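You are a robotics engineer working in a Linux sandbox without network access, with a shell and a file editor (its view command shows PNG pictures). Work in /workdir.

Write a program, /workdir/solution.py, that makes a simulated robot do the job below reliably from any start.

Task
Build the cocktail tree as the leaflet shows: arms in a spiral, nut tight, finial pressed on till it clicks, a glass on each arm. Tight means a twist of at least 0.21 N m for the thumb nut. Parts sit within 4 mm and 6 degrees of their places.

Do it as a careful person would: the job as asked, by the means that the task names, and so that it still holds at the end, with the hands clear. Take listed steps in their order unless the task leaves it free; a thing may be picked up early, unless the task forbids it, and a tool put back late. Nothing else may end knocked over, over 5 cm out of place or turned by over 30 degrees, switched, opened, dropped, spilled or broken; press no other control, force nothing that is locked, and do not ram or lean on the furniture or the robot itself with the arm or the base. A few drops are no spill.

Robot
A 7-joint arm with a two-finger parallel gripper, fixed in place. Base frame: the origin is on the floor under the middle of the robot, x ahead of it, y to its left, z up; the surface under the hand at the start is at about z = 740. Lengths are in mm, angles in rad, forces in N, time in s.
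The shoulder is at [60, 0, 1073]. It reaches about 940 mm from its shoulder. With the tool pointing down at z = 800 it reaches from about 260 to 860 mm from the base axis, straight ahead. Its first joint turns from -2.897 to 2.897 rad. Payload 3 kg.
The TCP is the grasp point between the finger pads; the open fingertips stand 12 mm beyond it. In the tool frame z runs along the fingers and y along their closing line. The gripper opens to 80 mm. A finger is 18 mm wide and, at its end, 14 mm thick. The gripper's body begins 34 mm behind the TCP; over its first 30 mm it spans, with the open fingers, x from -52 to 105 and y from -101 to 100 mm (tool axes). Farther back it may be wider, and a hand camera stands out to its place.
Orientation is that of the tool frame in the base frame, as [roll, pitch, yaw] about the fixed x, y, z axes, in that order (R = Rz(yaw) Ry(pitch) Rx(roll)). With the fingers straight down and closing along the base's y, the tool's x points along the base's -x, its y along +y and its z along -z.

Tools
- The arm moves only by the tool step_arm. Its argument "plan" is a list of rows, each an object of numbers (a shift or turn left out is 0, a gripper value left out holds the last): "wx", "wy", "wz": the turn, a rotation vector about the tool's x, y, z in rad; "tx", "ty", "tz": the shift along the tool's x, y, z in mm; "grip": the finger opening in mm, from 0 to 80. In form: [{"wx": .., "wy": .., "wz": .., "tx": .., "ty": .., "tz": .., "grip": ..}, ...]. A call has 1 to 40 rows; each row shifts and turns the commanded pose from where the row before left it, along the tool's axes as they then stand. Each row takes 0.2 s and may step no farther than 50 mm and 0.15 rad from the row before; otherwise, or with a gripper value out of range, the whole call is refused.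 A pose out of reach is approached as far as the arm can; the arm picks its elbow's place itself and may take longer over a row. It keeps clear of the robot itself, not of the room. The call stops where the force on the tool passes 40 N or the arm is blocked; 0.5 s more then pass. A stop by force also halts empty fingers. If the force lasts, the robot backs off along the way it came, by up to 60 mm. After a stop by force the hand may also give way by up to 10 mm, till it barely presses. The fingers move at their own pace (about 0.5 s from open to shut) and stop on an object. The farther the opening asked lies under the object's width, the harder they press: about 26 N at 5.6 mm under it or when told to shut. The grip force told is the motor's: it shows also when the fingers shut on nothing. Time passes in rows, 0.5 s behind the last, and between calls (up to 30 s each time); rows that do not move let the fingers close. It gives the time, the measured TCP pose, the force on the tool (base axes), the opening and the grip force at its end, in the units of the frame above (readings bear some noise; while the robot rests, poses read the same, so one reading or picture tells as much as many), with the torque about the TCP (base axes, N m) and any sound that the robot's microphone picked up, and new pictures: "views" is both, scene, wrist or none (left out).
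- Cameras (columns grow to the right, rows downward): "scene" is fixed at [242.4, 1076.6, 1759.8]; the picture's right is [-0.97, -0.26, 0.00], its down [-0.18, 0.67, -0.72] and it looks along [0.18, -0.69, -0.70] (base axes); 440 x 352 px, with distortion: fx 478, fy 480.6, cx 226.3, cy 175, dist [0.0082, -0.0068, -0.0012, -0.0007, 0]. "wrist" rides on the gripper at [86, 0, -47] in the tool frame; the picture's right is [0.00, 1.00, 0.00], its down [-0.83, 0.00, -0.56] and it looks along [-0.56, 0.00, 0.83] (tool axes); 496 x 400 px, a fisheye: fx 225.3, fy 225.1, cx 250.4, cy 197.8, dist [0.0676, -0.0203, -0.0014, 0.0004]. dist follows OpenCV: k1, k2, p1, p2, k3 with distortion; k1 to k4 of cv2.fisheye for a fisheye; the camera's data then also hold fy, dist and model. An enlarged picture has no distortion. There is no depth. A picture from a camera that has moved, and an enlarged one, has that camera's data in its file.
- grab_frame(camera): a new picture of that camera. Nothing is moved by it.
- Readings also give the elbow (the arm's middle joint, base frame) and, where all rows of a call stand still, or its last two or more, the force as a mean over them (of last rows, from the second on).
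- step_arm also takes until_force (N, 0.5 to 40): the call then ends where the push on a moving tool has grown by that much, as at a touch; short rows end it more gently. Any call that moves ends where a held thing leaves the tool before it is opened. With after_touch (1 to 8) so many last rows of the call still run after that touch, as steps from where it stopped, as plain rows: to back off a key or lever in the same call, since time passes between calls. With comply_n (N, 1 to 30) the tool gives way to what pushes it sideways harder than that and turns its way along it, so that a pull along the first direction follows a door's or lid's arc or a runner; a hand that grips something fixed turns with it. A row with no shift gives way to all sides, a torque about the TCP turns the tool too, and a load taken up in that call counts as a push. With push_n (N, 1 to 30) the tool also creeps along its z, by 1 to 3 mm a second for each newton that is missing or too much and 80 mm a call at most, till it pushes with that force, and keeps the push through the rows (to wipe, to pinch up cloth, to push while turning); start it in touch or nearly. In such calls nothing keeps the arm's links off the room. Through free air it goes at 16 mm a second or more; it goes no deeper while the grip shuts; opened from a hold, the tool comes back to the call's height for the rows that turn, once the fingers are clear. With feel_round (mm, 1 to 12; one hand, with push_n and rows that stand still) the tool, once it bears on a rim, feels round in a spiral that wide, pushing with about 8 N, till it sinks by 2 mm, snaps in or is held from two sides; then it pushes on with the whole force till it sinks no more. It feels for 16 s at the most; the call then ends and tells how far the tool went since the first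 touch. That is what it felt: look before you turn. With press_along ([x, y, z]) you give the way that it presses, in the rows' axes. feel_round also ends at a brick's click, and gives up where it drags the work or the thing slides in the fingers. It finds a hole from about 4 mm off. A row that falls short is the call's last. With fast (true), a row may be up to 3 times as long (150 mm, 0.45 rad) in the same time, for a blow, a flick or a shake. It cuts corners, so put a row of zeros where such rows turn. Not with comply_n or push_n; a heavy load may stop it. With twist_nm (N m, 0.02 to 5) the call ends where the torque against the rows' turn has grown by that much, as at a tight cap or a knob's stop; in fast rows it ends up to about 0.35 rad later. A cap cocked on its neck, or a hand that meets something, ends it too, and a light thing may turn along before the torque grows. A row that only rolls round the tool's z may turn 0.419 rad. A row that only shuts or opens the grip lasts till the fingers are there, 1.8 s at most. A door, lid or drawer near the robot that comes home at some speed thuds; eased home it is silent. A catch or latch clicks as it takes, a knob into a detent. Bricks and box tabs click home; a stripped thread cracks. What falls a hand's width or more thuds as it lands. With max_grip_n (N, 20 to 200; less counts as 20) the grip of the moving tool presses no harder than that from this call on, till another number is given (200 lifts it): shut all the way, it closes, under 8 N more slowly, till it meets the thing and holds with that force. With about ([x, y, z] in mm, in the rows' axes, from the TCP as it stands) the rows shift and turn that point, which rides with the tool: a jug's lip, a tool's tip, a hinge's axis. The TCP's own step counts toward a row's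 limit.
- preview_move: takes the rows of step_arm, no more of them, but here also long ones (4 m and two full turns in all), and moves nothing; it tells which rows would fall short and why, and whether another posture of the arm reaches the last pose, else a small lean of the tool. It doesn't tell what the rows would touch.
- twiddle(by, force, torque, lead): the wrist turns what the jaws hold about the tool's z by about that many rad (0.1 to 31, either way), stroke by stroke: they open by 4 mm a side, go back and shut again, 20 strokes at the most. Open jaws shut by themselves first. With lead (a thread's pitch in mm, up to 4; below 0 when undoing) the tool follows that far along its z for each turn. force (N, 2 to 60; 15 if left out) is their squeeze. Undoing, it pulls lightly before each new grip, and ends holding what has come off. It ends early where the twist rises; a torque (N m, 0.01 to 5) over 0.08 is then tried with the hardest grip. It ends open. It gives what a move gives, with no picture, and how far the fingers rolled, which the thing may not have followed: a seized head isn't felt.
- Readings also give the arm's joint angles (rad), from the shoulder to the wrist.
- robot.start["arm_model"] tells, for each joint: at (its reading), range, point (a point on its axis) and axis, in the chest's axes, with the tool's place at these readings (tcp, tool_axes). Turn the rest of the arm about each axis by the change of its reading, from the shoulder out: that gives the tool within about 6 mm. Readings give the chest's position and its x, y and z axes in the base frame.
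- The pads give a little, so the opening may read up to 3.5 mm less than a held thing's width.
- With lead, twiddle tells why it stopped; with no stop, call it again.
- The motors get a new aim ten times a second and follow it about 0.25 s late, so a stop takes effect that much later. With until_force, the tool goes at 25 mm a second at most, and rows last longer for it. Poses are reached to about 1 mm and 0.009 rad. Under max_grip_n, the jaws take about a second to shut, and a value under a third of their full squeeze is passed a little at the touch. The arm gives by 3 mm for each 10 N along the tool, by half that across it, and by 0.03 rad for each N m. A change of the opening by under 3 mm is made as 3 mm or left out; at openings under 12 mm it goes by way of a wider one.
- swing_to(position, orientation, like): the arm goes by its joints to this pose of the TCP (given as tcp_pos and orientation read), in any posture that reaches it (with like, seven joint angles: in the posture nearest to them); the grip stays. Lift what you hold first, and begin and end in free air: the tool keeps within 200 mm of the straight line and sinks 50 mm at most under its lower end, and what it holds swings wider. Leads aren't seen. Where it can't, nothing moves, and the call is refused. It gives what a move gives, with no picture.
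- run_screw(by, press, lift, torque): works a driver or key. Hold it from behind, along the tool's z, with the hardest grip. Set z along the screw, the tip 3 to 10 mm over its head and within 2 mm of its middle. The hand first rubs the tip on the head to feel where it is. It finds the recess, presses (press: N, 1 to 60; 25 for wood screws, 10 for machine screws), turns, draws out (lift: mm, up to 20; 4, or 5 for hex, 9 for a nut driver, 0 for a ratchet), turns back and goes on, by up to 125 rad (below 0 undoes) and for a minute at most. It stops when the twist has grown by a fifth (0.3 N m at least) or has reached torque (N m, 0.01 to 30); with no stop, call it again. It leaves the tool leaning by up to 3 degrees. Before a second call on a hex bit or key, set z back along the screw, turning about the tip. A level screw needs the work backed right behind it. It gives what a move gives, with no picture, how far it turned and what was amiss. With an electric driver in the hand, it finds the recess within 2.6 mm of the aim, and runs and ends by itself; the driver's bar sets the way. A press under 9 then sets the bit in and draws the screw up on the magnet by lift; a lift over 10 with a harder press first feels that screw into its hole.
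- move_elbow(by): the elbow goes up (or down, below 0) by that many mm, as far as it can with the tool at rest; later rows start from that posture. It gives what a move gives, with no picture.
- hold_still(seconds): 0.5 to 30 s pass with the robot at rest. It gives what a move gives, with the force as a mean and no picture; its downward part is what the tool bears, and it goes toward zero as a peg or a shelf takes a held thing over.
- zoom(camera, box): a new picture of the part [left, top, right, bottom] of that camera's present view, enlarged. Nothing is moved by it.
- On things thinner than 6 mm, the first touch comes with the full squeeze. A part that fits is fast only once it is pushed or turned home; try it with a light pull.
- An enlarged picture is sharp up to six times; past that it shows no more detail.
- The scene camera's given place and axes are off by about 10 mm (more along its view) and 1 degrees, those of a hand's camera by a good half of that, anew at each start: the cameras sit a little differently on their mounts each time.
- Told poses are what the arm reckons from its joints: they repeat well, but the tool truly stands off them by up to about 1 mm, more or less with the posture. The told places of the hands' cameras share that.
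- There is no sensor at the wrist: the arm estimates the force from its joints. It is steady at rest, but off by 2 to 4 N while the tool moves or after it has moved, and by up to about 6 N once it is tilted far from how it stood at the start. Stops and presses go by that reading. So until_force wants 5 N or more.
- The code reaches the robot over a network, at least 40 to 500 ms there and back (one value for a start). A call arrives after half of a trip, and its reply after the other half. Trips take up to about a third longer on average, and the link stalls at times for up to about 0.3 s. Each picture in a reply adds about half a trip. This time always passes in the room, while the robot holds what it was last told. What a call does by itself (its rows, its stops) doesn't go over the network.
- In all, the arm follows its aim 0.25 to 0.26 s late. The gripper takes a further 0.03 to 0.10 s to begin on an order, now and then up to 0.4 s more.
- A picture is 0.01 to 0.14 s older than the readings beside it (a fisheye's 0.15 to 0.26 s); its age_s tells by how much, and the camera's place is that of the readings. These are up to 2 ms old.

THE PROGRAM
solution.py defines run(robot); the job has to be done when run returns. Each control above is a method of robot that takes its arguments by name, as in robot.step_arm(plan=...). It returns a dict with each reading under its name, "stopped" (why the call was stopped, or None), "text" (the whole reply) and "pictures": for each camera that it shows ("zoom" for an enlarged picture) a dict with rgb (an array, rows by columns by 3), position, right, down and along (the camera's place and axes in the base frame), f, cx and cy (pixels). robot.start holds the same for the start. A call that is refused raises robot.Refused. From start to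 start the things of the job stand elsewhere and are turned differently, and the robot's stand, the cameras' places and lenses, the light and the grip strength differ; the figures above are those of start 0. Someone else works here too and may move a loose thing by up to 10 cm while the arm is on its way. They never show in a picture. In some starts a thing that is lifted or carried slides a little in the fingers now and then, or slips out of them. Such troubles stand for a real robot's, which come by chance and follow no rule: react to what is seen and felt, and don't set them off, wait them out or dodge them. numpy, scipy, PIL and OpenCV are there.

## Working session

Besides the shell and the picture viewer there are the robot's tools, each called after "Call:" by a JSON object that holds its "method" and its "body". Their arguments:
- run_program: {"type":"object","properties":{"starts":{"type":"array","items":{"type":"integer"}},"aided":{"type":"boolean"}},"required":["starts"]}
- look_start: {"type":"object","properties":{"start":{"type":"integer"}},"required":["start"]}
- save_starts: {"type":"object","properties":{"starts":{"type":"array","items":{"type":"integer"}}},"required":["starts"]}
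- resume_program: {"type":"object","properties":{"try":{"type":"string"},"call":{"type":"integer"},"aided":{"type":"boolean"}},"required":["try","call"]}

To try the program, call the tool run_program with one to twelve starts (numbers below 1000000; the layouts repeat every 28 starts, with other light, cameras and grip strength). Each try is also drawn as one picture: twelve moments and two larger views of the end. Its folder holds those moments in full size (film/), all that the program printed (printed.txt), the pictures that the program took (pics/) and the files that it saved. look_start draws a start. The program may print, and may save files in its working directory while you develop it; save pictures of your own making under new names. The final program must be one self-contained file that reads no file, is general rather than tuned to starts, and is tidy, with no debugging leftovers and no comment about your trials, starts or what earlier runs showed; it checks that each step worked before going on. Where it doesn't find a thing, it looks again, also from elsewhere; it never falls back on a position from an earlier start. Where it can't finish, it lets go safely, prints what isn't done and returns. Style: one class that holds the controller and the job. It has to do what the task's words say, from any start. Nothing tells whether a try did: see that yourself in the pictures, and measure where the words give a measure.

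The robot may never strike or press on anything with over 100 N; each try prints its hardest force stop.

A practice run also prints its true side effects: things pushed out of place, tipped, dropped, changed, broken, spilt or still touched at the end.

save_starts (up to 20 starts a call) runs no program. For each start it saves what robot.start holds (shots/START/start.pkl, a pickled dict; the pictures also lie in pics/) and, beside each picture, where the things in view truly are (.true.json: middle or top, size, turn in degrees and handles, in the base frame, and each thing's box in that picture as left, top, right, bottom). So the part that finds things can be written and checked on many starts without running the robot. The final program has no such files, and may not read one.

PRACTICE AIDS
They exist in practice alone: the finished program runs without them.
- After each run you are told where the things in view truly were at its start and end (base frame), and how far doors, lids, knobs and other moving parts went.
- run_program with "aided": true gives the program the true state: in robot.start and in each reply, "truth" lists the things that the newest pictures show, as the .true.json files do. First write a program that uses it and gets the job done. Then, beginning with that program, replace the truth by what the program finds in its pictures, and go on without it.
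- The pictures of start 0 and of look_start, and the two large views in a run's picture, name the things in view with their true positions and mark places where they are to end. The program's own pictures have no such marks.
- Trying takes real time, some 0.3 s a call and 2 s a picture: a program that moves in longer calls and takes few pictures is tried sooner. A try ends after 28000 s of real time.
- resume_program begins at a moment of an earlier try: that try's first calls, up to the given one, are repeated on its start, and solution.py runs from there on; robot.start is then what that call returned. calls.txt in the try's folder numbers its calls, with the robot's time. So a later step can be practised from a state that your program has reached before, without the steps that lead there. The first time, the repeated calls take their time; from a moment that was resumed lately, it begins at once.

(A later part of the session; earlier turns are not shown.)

Call:
{"method": "run_program", "body": {"starts": [2848,2849,2850,2851,2852,2853,2854,2855,2856,2857,2858,2859]}}

```text
start 2848: the program ran to its end; ended at 1164 s after 544 calls; force stops 0; side effects: none; picture: runs/055_start2848/film.png
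truly, at the start (base frame, mm): tree arm middle [759.0, -58.0, 746.0], turned -84.0 degrees; banded shooter glass middle [194.0, -248.0, 768.0], turned 47.0 degrees; tree spacer middle [63.0, -293.0, 747.0], turned 15.0 degrees; tree arm middle [600.0, -65.0, 746.0], turned -50.0 degrees; banded shooter glass middle [133.0, -392.0, 768.0], turned -154.0 degrees; tree spacer middle [239.0, -315.0, 747.0], turned 107.0 degrees; tree arm middle [536.0, -111.0, 746.0], turned -54.0 degrees; banded shooter glass middle [46.0, -438.0, 768.0], turned 37.0 degrees; tree spacer middle [257.0, -239.0, 747.0], turned -98.0 degrees; tree arm middle [823.0, -284.0, 746.0], turned -68.0 degrees; banded shooter glass middle [211.0, -421.0, 768.0], turned 120.0 degrees; tree spacer middle [26.0, -553.0, 747.0], turned -132.0 degrees; tree arm middle [662.0, -220.0, 746.0], turned -58.0 degrees; banded shooter glass middle [-54.0, -497.0, 768.0], turned -122.0 degrees; tree spacer middle [148.0, -524.0, 747.0], turned -130.0 degrees; tree arm middle [365.0, -159.0, 746.0], turned 172.0 degrees
truly, at the end (base frame, mm): tree arm middle [436.0, -302.0, 880.0], turned 29.0 degrees; banded shooter glass middle [312.0, -372.0, 827.0], turned 32.0 degrees; tree spacer middle [392.0, -327.0, 867.0], turned 76.0 degrees; tree arm middle [436.0, -353.0, 854.0], turned -31.0 degrees; banded shooter glass middle [392.0, -417.0, 853.0], turned 99.0 degrees; tree spacer middle [392.0, -327.0, 789.0], turned 170.0 degrees; tree arm middle [348.0, -352.0, 802.0], turned -150.0 degrees; banded shooter glass middle [470.0, -374.0, 879.0], turned 66.0 degrees; tree spacer middle [392.0, -327.0, 815.0], turned 162.0 degrees; tree arm middle [393.0, -276.0, 905.0], turned 89.0 degrees; banded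 shooter glass middle [314.0, -282.0, 801.0], turned 74.0 degrees; tree spacer middle [392.0, -327.0, 893.0], turned 47.0 degrees; tree arm middle [392.0, -377.0, 828.0], turned -91.0 degrees; banded shooter glass middle [471.0, -283.0, 905.0], turned -77.0 degrees; tree spacer middle [392.0, -327.0, 841.0], turned 94.0 degrees; tree arm middle [348.0, -302.0, 776.0], turned 150.0 degrees
Setback: the arm slipped out of the fingers.
Setback: the glass slipped out of the fingers.
The cocktail tree is built.

start 2849: the program ran to its end; ended at 912 s after 503 calls; force stops 0; side effects: none; picture: runs/055_start2849/film.png
truly, at the start (base frame, mm): tree arm middle [533.0, 557.0, 746.0], turned -7.0 degrees; banded shooter glass middle [337.0, -181.0, 768.0], turned 46.0 degrees; tree spacer middle [293.0, -106.0, 747.0], turned 43.0 degrees; tree arm middle [505.0, 493.0, 746.0], turned -13.0 degrees; banded shooter glass middle [519.0, -223.0, 768.0], turned -159.0 degrees; tree spacer middle [296.0, 41.0, 747.0], turned -126.0 degrees; tree arm middle [642.0, 283.0, 746.0], turned -8.0 degrees; banded shooter glass middle [428.0, 70.0, 768.0], turned 97.0 degrees; tree spacer middle [688.0, -157.0, 747.0], turned 170.0 degrees; tree arm middle [732.0, 569.0, 746.0], turned 57.0 degrees; banded shooter glass middle [444.0, -26.0, 768.0], turned 54.0 degrees; tree spacer middle [404.0, -81.0, 747.0], turned 65.0 degrees; tree arm middle [416.0, 269.0, 746.0], turned 170.0 degrees; banded shooter glass middle [588.0, -135.0, 768.0], turned -173.0 degrees; tree spacer middle [384.0, 7.0, 747.0], turned 101.0 degrees; tree arm middle [753.0, 400.0, 746.0], turned -146.0 degrees
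truly, at the end (base frame, mm): tree arm middle [558.0, 201.0, 880.0], turned 74.0 degrees; banded shooter glass middle [480.0, 217.0, 931.0], turned -104.0 degrees; tree spacer middle [543.0, 153.0, 867.0], turned 1.0 degrees; tree arm middle [593.0, 165.0, 854.0], turned 14.0 degrees; banded shooter glass middle [570.0, 239.0, 905.0], turned -114.0 degrees; tree spacer middle [544.0, 153.0, 789.0], turned -129.0 degrees; tree arm middle [531.0, 104.0, 802.0], turned -105.0 degrees; banded shooter glass middle [457.0, 130.0, 801.0], turned 67.0 degrees; tree spacer middle [543.0, 152.0, 815.0], turned 154.0 degrees; tree arm middle [508.0, 188.0, 905.0], turned 134.0 degrees; banded shooter glass middle [520.0, 65.0, 827.0], turned 54.0 degrees; tree spacer middle [544.0, 152.0, 893.0], turned -157.0 degrees; tree arm middle [495.0, 140.0, 776.0], turned -165.0 degrees; banded shooter glass middle [608.0, 89.0, 853.0], turned 172.0 degrees; tree spacer middle [543.0, 153.0, 841.0], turned 95.0 degrees; tree arm middle [579.0, 117.0, 828.0], turned -46.0 degrees
Setback: the fingers missed the arm.
The cocktail tree is built.

start 2850: the program ran to its end; ended at 995 s after 475 calls; force stops 0; side effects: none; picture: runs/055_start2850/film.png
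truly, at the start (base frame, mm): tree arm middle [774.0, -17.0, 746.0], turned -13.0 degrees; banded shooter glass middle [249.0, -706.0, 768.0], turned -135.0 degrees; tree spacer middle [99.0, -355.0, 747.0], turned -137.0 degrees; tree arm middle [607.0, -44.0, 746.0], turned -53.0 degrees; banded shooter glass middle [224.0, -227.0, 768.0], turned -68.0 degrees; tree spacer middle [188.0, -464.0, 747.0], turned -59.0 degrees; tree arm middle [474.0, -140.0, 746.0], turned -135.0 degrees; banded shooter glass middle [76.0, -286.0, 768.0], turned -179.0 degrees; tree spacer middle [144.0, -273.0, 747.0], turned 44.0 degrees; tree arm middle [802.0, -243.0, 746.0], turned -56.0 degrees; banded shooter glass middle [229.0, -382.0, 768.0], turned 152.0 degrees; tree spacer middle [40.0, -617.0, 747.0], turned -139.0 degrees; tree arm middle [679.0, -206.0, 746.0], turned -60.0 degrees; banded shooter glass middle [78.0, -513.0, 768.0], turned -116.0 degrees; tree spacer middle [-20.0, -363.0, 747.0], turned 34.0 degrees; tree arm middle [551.0, -297.0, 746.0], turned -85.0 degrees
truly, at the end (base frame, mm): tree arm middle [436.0, -302.0, 880.0], turned 29.0 degrees; banded shooter glass middle [393.0, -237.0, 931.0], turned -165.0 degrees; tree spacer middle [392.0, -327.0, 841.0], turned 59.0 degrees; tree arm middle [436.0, -353.0, 854.0], turned -31.0 degrees; banded shooter glass middle [313.0, -372.0, 827.0], turned -143.0 degrees; tree spacer middle [392.0, -327.0, 789.0], turned -174.0 degrees; tree arm middle [348.0, -352.0, 802.0], turned -151.0 degrees; banded shooter glass middle [391.0, -417.0, 853.0], turned -164.0 degrees; tree spacer middle [392.0, -327.0, 815.0], turned -169.0 degrees; tree arm middle [393.0, -276.0, 905.0], turned 89.0 degrees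; banded shooter glass middle [314.0, -281.0, 801.0], turned 151.0 degrees; tree spacer middle [391.0, -327.0, 893.0], turned -35.0 degrees; tree arm middle [392.0, -377.0, 828.0], turned -91.0 degrees; banded shooter glass middle [471.0, -284.0, 905.0], turned 34.0 degrees; tree spacer middle [392.0, -327.0, 867.0], turned -100.0 degrees; tree arm middle [348.0, -302.0, 776.0], turned 150.0 degrees
The cocktail tree is built.

start 2851: the program ran to its end; ended at 883 s after 492 calls; force stops 0; side effects: none; picture: runs/055_start2851/film.png
truly, at the start (base frame, mm): tree arm middle [649.0, 465.0, 746.0], turned -155.0 degrees; banded shooter glass middle [517.0, -478.0, 768.0], turned 1.0 degrees; tree spacer middle [402.0, -276.0, 747.0], turned -28.0 degrees; tree arm middle [532.0, 360.0, 746.0], turned 78.0 degrees; banded shooter glass middle [315.0, -255.0, 768.0], turned -50.0 degrees; tree spacer middle [379.0, -149.0, 747.0], turned 179.0 degrees; tree arm middle [432.0, 182.0, 746.0], turned 130.0 degrees; banded shooter glass middle [530.0, -280.0, 768.0], turned -39.0 degrees; tree spacer middle [391.0, -95.0, 747.0], turned -149.0 degrees; tree arm middle [788.0, 350.0, 746.0], turned 20.0 degrees; banded shooter glass middle [603.0, -317.0, 768.0], turned 0.0 degrees; tree spacer middle [556.0, -371.0, 747.0], turned 82.0 degrees; tree arm middle [705.0, 265.0, 746.0], turned -34.0 degrees; banded shooter glass middle [405.0, -409.0, 768.0], turned 155.0 degrees; tree spacer middle [440.0, -233.0, 747.0], turned -43.0 degrees; tree arm middle [651.0, 136.0, 746.0], turned -7.0 degrees
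truly, at the end (base frame, mm): tree arm middle [557.0, -12.0, 854.0], turned 14.0 degrees; banded shooter glass middle [534.0, 61.0, 905.0], turned 166.0 degrees; tree spacer middle [508.0, -24.0, 867.0], turned -62.0 degrees; tree arm middle [495.0, -73.0, 802.0], turned -105.0 degrees; banded shooter glass middle [484.0, -112.0, 827.0], turned -51.0 degrees; tree spacer middle [508.0, -25.0, 815.0], turned 143.0 degrees; tree arm middle [460.0, -38.0, 776.0], turned -165.0 degrees; banded shooter glass middle [421.0, -49.0, 801.0], turned 6.0 degrees; tree spacer middle [509.0, -24.0, 789.0], turned 133.0 degrees; tree arm middle [473.0, 12.0, 905.0], turned 134.0 degrees; banded shooter glass middle [446.0, 41.0, 931.0], turned -15.0 degrees; tree spacer middle [508.0, -25.0, 893.0], turned 168.0 degrees; tree arm middle [544.0, -60.0, 828.0], turned -46.0 degrees; banded shooter glass middle [572.0, -89.0, 853.0], turned 154.0 degrees; tree spacer middle [509.0, -24.0, 841.0], turned 107.0 degrees; tree arm middle [522.0, 24.0, 880.0], turned 73.0 degrees
Setback: the fingers missed the arm.
Setback: the arm slipped out of the fingers.
Setback: the glass is not where it seemed.
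The cocktail tree is built.

start 2852: the program ran to its end; ended at 888 s after 469 calls; force stops 0; side effects: none; picture: runs/055_start2852/film.png
truly, at the start (base frame, mm): tree arm middle [116.0, 775.0, 746.0], turned 108.0 degrees; banded shooter glass middle [455.0, 27.0, 768.0], turned 91.0 degrees; tree spacer middle [531.0, 148.0, 747.0], turned 42.0 degrees; tree arm middle [147.0, 572.0, 746.0], turned -80.0 degrees; banded shooter glass middle [544.0, -5.0, 768.0], turned -47.0 degrees; tree spacer middle [253.0, 288.0, 747.0], turned 140.0 degrees; tree arm middle [239.0, 438.0, 746.0], turned -8.0 degrees; banded shooter glass middle [749.0, 207.0, 768.0], turned 25.0 degrees; tree spacer middle [336.0, 165.0, 747.0], turned 174.0 degrees; tree arm middle [288.0, 795.0, 746.0], turned 46.0 degrees; banded shooter glass middle [371.0, 252.0, 768.0], turned 113.0 degrees; tree spacer middle [296.0, 231.0, 747.0], turned 167.0 degrees; tree arm middle [269.0, 679.0, 746.0], turned 26.0 degrees; banded shooter glass middle [484.0, 238.0, 768.0], turned -31.0 degrees; tree spacer middle [661.0, 201.0, 747.0], turned 161.0 degrees; tree arm middle [304.0, 593.0, 746.0], turned 58.0 degrees
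truly, at the end (base frame, mm): tree arm middle [376.0, 392.0, 906.0], turned 179.0 degrees; banded shooter glass middle [473.0, 469.0, 879.0], turned 166.0 degrees; tree spacer middle [427.0, 392.0, 867.0], turned -29.0 degrees; tree arm middle [477.0, 392.0, 828.0], turned -1.0 degrees; banded shooter glass middle [337.0, 393.0, 931.0], turned -17.0 degrees; tree spacer middle [426.0, 392.0, 789.0], turned -174.0 degrees; tree arm middle [402.0, 348.0, 776.0], turned -120.0 degrees; banded shooter glass middle [384.0, 471.0, 905.0], turned -125.0 degrees; tree spacer middle [427.0, 392.0, 841.0], turned 7.0 degrees; tree arm middle [402.0, 436.0, 880.0], turned 119.0 degrees; banded shooter glass middle [382.0, 314.0, 801.0], turned 98.0 degrees; tree spacer middle [427.0, 393.0, 815.0], turned 153.0 degrees; tree arm middle [452.0, 436.0, 854.0], turned 59.0 degrees; banded shooter glass middle [472.0, 314.0, 827.0], turned -46.0 degrees; tree spacer middle [427.0, 391.0, 893.0], turned -168.0 degrees; tree arm middle [452.0, 348.0, 802.0], turned -60.0 degrees
Setback: the nut caught on the stud.
The cocktail tree is built.

start 2853: the program ran to its end; ended at 319 s after 120 calls; force stops 0; side effects: none; picture: runs/055_start2853/film.png
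truly, at the start (base frame, mm): tree arm middle [100.0, 696.0, 746.0], turned 87.0 degrees; banded shooter glass middle [638.0, 31.0, 768.0], turned -96.0 degrees; tree spacer middle [602.0, -122.0, 747.0], turned 131.0 degrees; tree arm middle [273.0, 343.0, 746.0], turned -61.0 degrees; banded shooter glass middle [510.0, 4.0, 768.0], turned -3.0 degrees; tree spacer middle [642.0, 171.0, 747.0], turned 36.0 degrees; tree arm middle [199.0, 511.0, 746.0], turned -142.0 degrees; banded shooter glass middle [735.0, -76.0, 768.0], turned -22.0 degrees; tree spacer middle [319.0, 208.0, 747.0], turned -63.0 degrees; tree arm middle [280.0, 772.0, 746.0], turned -85.0 degrees; banded shooter glass middle [476.0, 124.0, 768.0], turned -79.0 degrees; tree spacer middle [539.0, 173.0, 747.0], turned 77.0 degrees; tree arm middle [406.0, 706.0, 746.0], turned 21.0 degrees; banded shooter glass middle [387.0, 156.0, 768.0], turned 126.0 degrees; tree spacer middle [492.0, -88.0, 747.0], turned 110.0 degrees; tree arm middle [388.0, 566.0, 746.0], turned 63.0 degrees
truly, at the end (base frame, mm): tree arm middle [100.0, 696.0, 746.0], turned 87.0 degrees; banded shooter glass middle [638.0, 31.0, 768.0], turned -96.0 degrees; tree spacer middle [602.0, -122.0, 747.0], turned 131.0 degrees; tree arm middle [273.0, 343.0, 746.0], turned -61.0 degrees; banded shooter glass middle [510.0, 4.0, 768.0], turned -3.0 degrees; tree spacer middle [642.0, 171.0, 747.0], turned 36.0 degrees; tree arm middle [199.0, 511.0, 746.0], turned -142.0 degrees; banded shooter glass middle [735.0, -76.0, 768.0], turned -22.0 degrees; tree spacer middle [319.0, 208.0, 747.0], turned -63.0 degrees; tree arm middle [280.0, 772.0, 746.0], turned -85.0 degrees; banded shooter glass middle [476.0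, 124.0, 768.0], turned -79.0 degrees; tree spacer middle [539.0, 173.0, 747.0], turned 77.0 degrees; tree arm middle [406.0, 706.0, 746.0], turned 21.0 degrees; banded shooter glass middle [387.0, 156.0, 768.0], turned 126.0 degrees; tree spacer middle [492.0, -88.0, 747.0], turned 110.0 degrees; tree arm middle [388.0, 566.0, 746.0], turned 63.0 degrees
Setback: the arm was stopped on its way.
Setback: the arm was stopped on its way.
Setback: the arm was stopped on its way.
Setback: the arm was stopped on its way.
Setback: the arm was stopped on its way.
Setback: the arm was stopped on its way.
Setback: the arm was stopped on its way.
Setback: the arm was stopped on its way.
Setback: the arm was stopped on its way.
Setback: the arm was stopped on its way.
Setback: the arm was stopped on its way.
Setback: the arm was stopped on its way.
Setback: the arm was stopped on its way.
Setback: the arm was stopped on its way.
Stopped, as the arm was stopped on its way. Not done: arm 1, spacer 1, arm 2, spacer 2, arm 3, spacer 3, arm 4, spacer 4, arm 5, spacer 5, arm 6, nut, finial, glass 1, glass 2, glass 3, glass 4, glass 5, glass 6.

start 2854: the program ran to its end; ended at 900 s after 479 calls; force stops 0; side effects: none; picture: runs/055_start2854/film.png
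truly, at the start (base frame, mm): tree arm middle [713.0, -27.0, 746.0], turned -36.0 degrees; banded shooter glass middle [274.0, -426.0, 768.0], turned 70.0 degrees; tree spacer middle [247.0, -250.0, 747.0], turned -49.0 degrees; tree arm middle [669.0, -141.0, 746.0], turned -26.0 degrees; banded shooter glass middle [154.0, -605.0, 768.0], turned -93.0 degrees; tree spacer middle [40.0, -373.0, 747.0], turned -85.0 degrees; tree arm middle [521.0, -164.0, 746.0], turned -6.0 degrees; banded shooter glass middle [283.0, -325.0, 768.0], turned 121.0 degrees; tree spacer middle [129.0, -265.0, 747.0], turned 25.0 degrees; tree arm middle [866.0, -66.0, 746.0], turned -89.0 degrees; banded shooter glass middle [14.0, -469.0, 768.0], turned -129.0 degrees; tree spacer middle [103.0, -319.0, 747.0], turned -166.0 degrees; tree arm middle [847.0, -237.0, 746.0], turned 33.0 degrees; banded shooter glass middle [204.0, -716.0, 768.0], turned 99.0 degrees; tree spacer middle [181.0, -274.0, 747.0], turned 5.0 degrees; tree arm middle [617.0, -300.0, 746.0], turned 97.0 degrees
truly, at the end (base frame, mm): tree arm middle [486.0, -352.0, 854.0], turned -31.0 degrees; banded shooter glass middle [364.0, -372.0, 827.0], turned 85.0 degrees; tree spacer middle [442.0, -327.0, 789.0], turned -62.0 degrees; tree arm middle [442.0, -377.0, 828.0], turned -91.0 degrees; banded shooter glass middle [521.0, -372.0, 879.0], turned -62.0 degrees; tree spacer middle [442.0, -327.0, 893.0], turned -54.0 degrees; tree arm middle [399.0, -302.0, 776.0], turned 150.0 degrees; banded shooter glass middle [365.0, -282.0, 801.0], turned 76.0 degrees; tree spacer middle [443.0, -326.0, 841.0], turned -121.0 degrees; tree arm middle [443.0, -276.0, 906.0], turned 89.0 degrees; banded shooter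 glass middle [522.0, -283.0, 905.0], turned 35.0 degrees; tree spacer middle [442.0, -327.0, 867.0], turned 106.0 degrees; tree arm middle [486.0, -303.0, 880.0], turned 29.0 degrees; banded shooter glass middle [444.0, -237.0, 931.0], turned 114.0 degrees; tree spacer middle [443.0, -327.0, 815.0], turned -3.0 degrees; tree arm middle [398.0, -352.0, 802.0], turned -150.0 degrees
The cocktail tree is built.

start 2855: the program ran to its end; ended at 941 s after 480 calls; force stops 0; side effects: none; picture: runs/055_start2855/film.png
truly, at the start (base frame, mm): tree arm middle [431.0, 529.0, 746.0], turned -144.0 degrees; banded shooter glass middle [460.0, 184.0, 768.0], turned 55.0 degrees; tree spacer middle [374.0, 123.0, 747.0], turned 97.0 degrees; tree arm middle [456.0, 360.0, 746.0], turned -7.0 degrees; banded shooter glass middle [425.0, -228.0, 768.0], turned -115.0 degrees; tree spacer middle [407.0, -113.0, 747.0], turned -164.0 degrees; tree arm middle [331.0, 199.0, 746.0], turned -106.0 degrees; banded shooter glass middle [323.0, -466.0, 768.0], turned -118.0 degrees; tree spacer middle [263.0, -303.0, 747.0], turned 93.0 degrees; tree arm middle [527.0, 454.0, 746.0], turned -27.0 degrees; banded shooter glass middle [584.0, -380.0, 768.0], turned 8.0 degrees; tree spacer middle [375.0, -345.0, 747.0], turned 124.0 degrees; tree arm middle [660.0, 302.0, 746.0], turned -6.0 degrees; banded shooter glass middle [251.0, -218.0, 768.0], turned 38.0 degrees; tree spacer middle [267.0, -116.0, 747.0], turned -161.0 degrees; tree arm middle [578.0, 149.0, 746.0], turned 4.0 degrees
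truly, at the end (base frame, mm): tree arm middle [437.0, 46.0, 906.0], turned 135.0 degrees; banded shooter glass middle [387.0, -13.0, 801.0], turned 175.0 degrees; tree spacer middle [473.0, 11.0, 815.0], turned 23.0 degrees; tree arm middle [522.0, 24.0, 854.0], turned 15.0 degrees; banded shooter glass middle [450.0, -77.0, 827.0], turned -100.0 degrees; tree spacer middle [473.0, 11.0, 789.0], turned 136.0 degrees; tree arm middle [460.0, -38.0, 802.0], turned -105.0 degrees; banded shooter glass middle [409.0, 75.0, 931.0], turned -88.0 degrees; tree spacer middle [473.0, 11.0, 867.0], turned -9.0 degrees; tree arm middle [486.0, 59.0, 880.0], turned 74.0 degrees; banded shooter glass middle [497.0, 98.0, 905.0], turned -172.0 degrees; tree spacer middle [473.0, 11.0, 841.0], turned -176.0 degrees; tree arm middle [509.0, -25.0, 828.0], turned -45.0 degrees; banded shooter glass middle [537.0, -53.0, 853.0], turned 53.0 degrees; tree spacer middle [473.0, 10.0, 893.0], turned -175.0 degrees; tree arm middle [424.0, -2.0, 776.0], turned -165.0 degrees
Setback: the arm's hub caught on the pole.
Setback: the fingers missed the arm.
The cocktail tree is built.

start 2856: the program ran to its end; ended at 869 s after 468 calls; force stops 0; side effects: none; picture: runs/055_start2856/film.png
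truly, at the start (base frame, mm): tree arm middle [506.0, 488.0, 746.0], turned -107.0 degrees; banded shooter glass middle [408.0, -235.0, 768.0], turned 66.0 degrees; tree spacer middle [352.0, -143.0, 747.0], turned -42.0 degrees; tree arm middle [495.0, 315.0, 746.0], turned -116.0 degrees; banded shooter glass middle [646.0, -388.0, 768.0], turned -94.0 degrees; tree spacer middle [307.0, -76.0, 747.0], turned 42.0 degrees; tree arm middle [384.0, 92.0, 746.0], turned -125.0 degrees; banded shooter glass middle [384.0, -351.0, 768.0], turned 40.0 degrees; tree spacer middle [331.0, -35.0, 747.0], turned 144.0 degrees; tree arm middle [655.0, 409.0, 746.0], turned -37.0 degrees; banded shooter glass middle [539.0, -375.0, 768.0], turned 145.0 degrees; tree spacer middle [516.0, -447.0, 747.0], turned 134.0 degrees; tree arm middle [746.0, 256.0, 746.0], turned 17.0 degrees; banded shooter glass middle [643.0, -539.0, 768.0], turned -81.0 degrees; tree spacer middle [573.0, -313.0, 747.0], turned 126.0 degrees; tree arm middle [655.0, 105.0, 746.0], turned 52.0 degrees
truly, at the end (base frame, mm): tree arm middle [473.0, 12.0, 905.0], turned 134.0 degrees; banded shooter glass middle [421.0, -48.0, 801.0], turned 7.0 degrees; tree spacer middle [508.0, -24.0, 815.0], turned -121.0 degrees; tree arm middle [544.0, -60.0, 828.0], turned -45.0 degrees; banded shooter glass middle [571.0, -89.0, 853.0], turned -64.0 degrees; tree spacer middle [508.0, -25.0, 841.0], turned -112.0 degrees; tree arm middle [495.0, -73.0, 802.0], turned -105.0 degrees; banded shooter glass middle [484.0, -111.0, 827.0], turned 55.0 degrees; tree spacer middle [508.0, -24.0, 789.0], turned 126.0 degrees; tree arm middle [522.0, 24.0, 879.0], turned 74.0 degrees; banded shooter glass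 middle [596.0, -3.0, 879.0], turned -80.0 degrees; tree spacer middle [508.0, -24.0, 867.0], turned 39.0 degrees; tree arm middle [557.0, -12.0, 854.0], turned 14.0 degrees; banded shooter glass middle [446.0, 41.0, 931.0], turned -96.0 degrees; tree spacer middle [508.0, -25.0, 892.0], turned -133.0 degrees; tree arm middle [460.0, -38.0, 776.0], turned -165.0 degrees
The cocktail tree is built.

start 2857: the program ran to its end; ended at 981 s after 492 calls; force stops 0; side effects: none; picture: runs/055_start2857/film.png
truly, at the start (base frame, mm): tree arm middle [103.0, 677.0, 746.0], turned -120.0 degrees; banded shooter glass middle [586.0, 174.0, 768.0], turned 108.0 degrees; tree spacer middle [483.0, 76.0, 747.0], turned 26.0 degrees; tree arm middle [225.0, 385.0, 746.0], turned 8.0 degrees; banded shooter glass middle [570.0, 88.0, 768.0], turned 24.0 degrees; tree spacer middle [507.0, 217.0, 747.0], turned -118.0 degrees; tree arm middle [343.0, 495.0, 746.0], turned 17.0 degrees; banded shooter glass middle [823.0, 198.0, 768.0], turned -6.0 degrees; tree spacer middle [266.0, 252.0, 747.0], turned -24.0 degrees; tree arm middle [280.0, 841.0, 746.0], turned 158.0 degrees; banded shooter glass middle [675.0, 2.0, 768.0], turned 122.0 degrees; tree spacer middle [531.0, -114.0, 747.0], turned 178.0 degrees; tree arm middle [307.0, 623.0, 746.0], turned 108.0 degrees; banded shooter glass middle [687.0, 141.0, 768.0], turned 170.0 degrees; tree spacer middle [490.0, 15.0, 747.0], turned 74.0 degrees; tree arm middle [421.0, 618.0, 746.0], turned 95.0 degrees
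truly, at the end (base frame, mm): tree arm middle [452.0, 386.0, 854.0], turned 59.0 degrees; banded shooter glass middle [382.0, 262.0, 801.0], turned 3.0 degrees; tree spacer middle [427.0, 342.0, 841.0], turned 53.0 degrees; tree arm middle [452.0, 298.0, 802.0], turned -60.0 degrees; banded shooter glass middle [473.0, 264.0, 827.0], turned 174.0 degrees; tree spacer middle [427.0, 342.0, 789.0], turned 167.0 degrees; tree arm middle [402.0, 298.0, 776.0], turned -120.0 degrees; banded shooter glass middle [336.0, 343.0, 931.0], turned -36.0 degrees; tree spacer middle [427.0, 342.0, 815.0], turned -24.0 degrees; tree arm middle [376.0, 342.0, 906.0], turned 179.0 degrees; banded shooter glass middle [383.0, 421.0, 905.0], turned -72.0 degrees; tree spacer middle [427.0, 342.0, 893.0], turned -81.0 degrees; tree arm middle [477.0, 342.0, 828.0], turned -1.0 degrees; banded shooter glass middle [517.0, 342.0, 853.0], turned -176.0 degrees; tree spacer middle [427.0, 342.0, 867.0], turned 86.0 degrees; tree arm middle [402.0, 386.0, 880.0], turned 119.0 degrees
Setback: the arm's hub caught on the pole.
The cocktail tree is built.

start 2858: the program ran to its end; ended at 826 s after 455 calls; force stops 0; side effects: none; picture: runs/055_start2858/film.png
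truly, at the start (base frame, mm): tree arm middle [529.0, 480.0, 746.0], turned -15.0 degrees; banded shooter glass middle [603.0, -254.0, 768.0], turned 72.0 degrees; tree spacer middle [519.0, -314.0, 747.0], turned -63.0 degrees; tree arm middle [458.0, 348.0, 746.0], turned 8.0 degrees; banded shooter glass middle [549.0, -149.0, 768.0], turned 34.0 degrees; tree spacer middle [337.0, -177.0, 747.0], turned 40.0 degrees; tree arm middle [403.0, 218.0, 746.0], turned -61.0 degrees; banded shooter glass middle [471.0, -268.0, 768.0], turned 145.0 degrees; tree spacer middle [350.0, -111.0, 747.0], turned -159.0 degrees; tree arm middle [681.0, 555.0, 746.0], turned 104.0 degrees; banded shooter glass middle [709.0, -369.0, 768.0], turned -120.0 degrees; tree spacer middle [436.0, -322.0, 747.0], turned 36.0 degrees; tree arm middle [660.0, 388.0, 746.0], turned -22.0 degrees; banded shooter glass middle [335.0, -336.0, 768.0], turned 154.0 degrees; tree spacer middle [395.0, 3.0, 747.0], turned 55.0 degrees; tree arm middle [607.0, 234.0, 746.0], turned 127.0 degrees
truly, at the end (base frame, mm): tree arm middle [557.0, 130.0, 880.0], turned 74.0 degrees; banded shooter glass middle [607.0, 17.0, 853.0], turned 102.0 degrees; tree spacer middle [543.0, 82.0, 867.0], turned 157.0 degrees; tree arm middle [579.0, 46.0, 828.0], turned -45.0 degrees; banded shooter glass middle [521.0, -6.0, 827.0], turned -26.0 degrees; tree spacer middle [544.0, 82.0, 841.0], turned -85.0 degrees; tree arm middle [531.0, 33.0, 802.0], turned -105.0 degrees; banded shooter glass middle [631.0, 105.0, 879.0], turned -155.0 degrees; tree spacer middle [544.0, 81.0, 815.0], turned 136.0 degrees; tree arm middle [508.0, 118.0, 906.0], turned 134.0 degrees; banded shooter glass middle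 [481.0, 145.0, 931.0], turned -180.0 degrees; tree spacer middle [544.0, 81.0, 893.0], turned 0.0 degrees; tree arm middle [593.0, 95.0, 854.0], turned 14.0 degrees; banded shooter glass middle [569.0, 168.0, 905.0], turned -130.0 degrees; tree spacer middle [544.0, 81.0, 789.0], turned -118.0 degrees; tree arm middle [495.0, 69.0, 776.0], turned -165.0 degrees
Setback: the arm slipped out of the fingers.
The cocktail tree is built.

start 2859: the program ran to its end; ended at 1060 s after 506 calls; force stops 0; side effects: none; picture: runs/055_start2859/film.png
truly, at the start (base frame, mm): tree arm middle [854.0, 46.0, 746.0], turned -10.0 degrees; banded shooter glass middle [342.0, -307.0, 768.0], turned 28.0 degrees; tree spacer middle [255.0, -265.0, 747.0], turned 170.0 degrees; tree arm middle [761.0, -133.0, 746.0], turned 74.0 degrees; banded shooter glass middle [348.0, -518.0, 768.0], turned 70.0 degrees; tree spacer middle [84.0, -371.0, 747.0], turned -133.0 degrees; tree arm middle [666.0, -72.0, 746.0], turned 94.0 degrees; banded shooter glass middle [356.0, -636.0, 768.0], turned 65.0 degrees; tree spacer middle [286.0, -188.0, 747.0], turned -76.0 degrees; tree arm middle [884.0, -169.0, 746.0], turned -20.0 degrees; banded shooter glass middle [194.0, -622.0, 768.0], turned 56.0 degrees; tree spacer middle [448.0, -109.0, 747.0], turned -20.0 degrees; tree arm middle [549.0, -102.0, 746.0], turned 71.0 degrees; banded shooter glass middle [311.0, -409.0, 768.0], turned 93.0 degrees; tree spacer middle [38.0, -338.0, 747.0], turned 170.0 degrees; tree arm middle [817.0, -296.0, 746.0], turned 23.0 degrees
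truly, at the end (base frame, mm): tree arm middle [542.0, -226.0, 906.0], turned 90.0 degrees; banded shooter glass middle [463.0, -231.0, 801.0], turned -77.0 degrees; tree spacer middle [542.0, -277.0, 841.0], turned -174.0 degrees; tree arm middle [542.0, -327.0, 828.0], turned -90.0 degrees; banded shooter glass middle [541.0, -367.0, 853.0], turned 130.0 degrees; tree spacer middle [542.0, -277.0, 867.0], turned 91.0 degrees; tree arm middle [498.0, -302.0, 802.0], turned -150.0 degrees; banded shooter glass middle [621.0, -233.0, 905.0], turned 156.0 degrees; tree spacer middle [542.0, -277.0, 815.0], turned -91.0 degrees; tree arm middle [586.0, -252.0, 880.0], turned 29.0 degrees; banded shooter glass middle [542.0, -186.0, 931.0], turned -109.0 degrees; tree spacer middle [542.0, -277.0, 789.0], turned 73.0 degrees; tree arm middle [498.0, -252.0, 776.0], turned 150.0 degrees; banded shooter glass middle [464.0, -323.0, 827.0], turned -118.0 degrees; tree spacer middle [541.0, -277.0, 893.0], turned -70.0 degrees; tree arm middle [586.0, -302.0, 854.0], turned -30.0 degrees
Setback: the arm's hub caught on the pole.
Setback: the fingers met something on their way in.
The cocktail tree is built.
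```

```bash
cd /workdir && cmp solution.py dev/final_e.py && echo same && wc -l solution.py src/* && ls runs/055_start2853 && cat runs/055_start2853/printed.txt | head -30 && cut -c1-170 runs/055_start2853/calls.txt | head -60
```

```text
same
  1855 solution.py
   189 src/a_geom.py
   339 src/b_fit.py
   234 src/c_map.py
   154 src/d_room.py
   935 src/e_ctl.py
  3706 total
calls.txt
film
film.png
pics
printed.txt
solution.py
Setback: the arm was stopped on its way.
Setback: the arm was stopped on its way.
Setback: the arm was stopped on its way.
Setback: the arm was stopped on its way.
Setback: the arm was stopped on its way.
Setback: the arm was stopped on its way.
Setback: the arm was stopped on its way.
Setback: the arm was stopped on its way.
Setback: the arm was stopped on its way.
Setback: the arm was stopped on its way.
Setback: the arm was stopped on its way.
Setback: the arm was stopped on its way.
Setback: the arm was stopped on its way.
Setback: the arm was stopped on its way.
Stopped, as the arm was stopped on its way. Not done: arm 1, spacer 1, arm 2, spacer 2, arm 3, spacer 3, arm 4, spacer 4, arm 5, spacer 5, arm 6, nut, finial, glass 1, glass 2, glass 3, glass 4, glass 5, glass 6.
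1 1.0 s step_arm
2 3.7 s step_arm
3 3.9 s zoom
4 7.9 s step_arm
5 8.1 s zoom
6 10.0 s step_arm
7 10.2 s zoom
8 14.2 s step_arm
9 14.4 s zoom
10 17.2 s step_arm
11 17.4 s zoom
12 19.4 s step_arm
13 19.5 s zoom
14 22.6 s step_arm
15 22.8 s grab_frame
16 30.1 s step_arm
17 30.2 s grab_frame
18 37.5 s step_arm
19 37.6 s grab_frame
20 45.2 s step_arm
21 45.4 s grab_frame
22 61.6 s step_arm
23 61.8 s grab_frame
24 67.9 s step_arm
25 69.3 s step_arm
26 71.8 s step_arm
27 73.5 s swing_to
28 73.7 s grab_frame
29 86.9 s step_arm
30 87.1 s grab_frame
31 89.1 s step_arm
32 90.0 s step_arm
33 92.5 s step_arm
34 93.4 s swing_to
35 93.6 s grab_frame
36 105.4 s step_arm
37 105.6 s grab_frame
38 107.5 s step_arm
39 108.5 s step_arm
40 111.0 s step_arm
41 111.9 s swing_to
42 112.1 s grab_frame
43 123.8 s step_arm
44 124.0 s grab_frame
45 125.9 s step_arm
46 126.9 s step_arm
47 129.6 s step_arm
48 130.5 s swing_to
49 130.7 s grab_frame
50 142.4 s step_arm
51 142.6 s grab_frame
52 144.6 s step_arm
53 145.5 s step_arm
54 148.0 s step_arm
55 149.0 s swing_to
56 149.2 s grab_frame
57 160.8 s step_arm
58 161.0 s grab_frame
59 163.0 s step_arm
60 163.8 s step_arm
```

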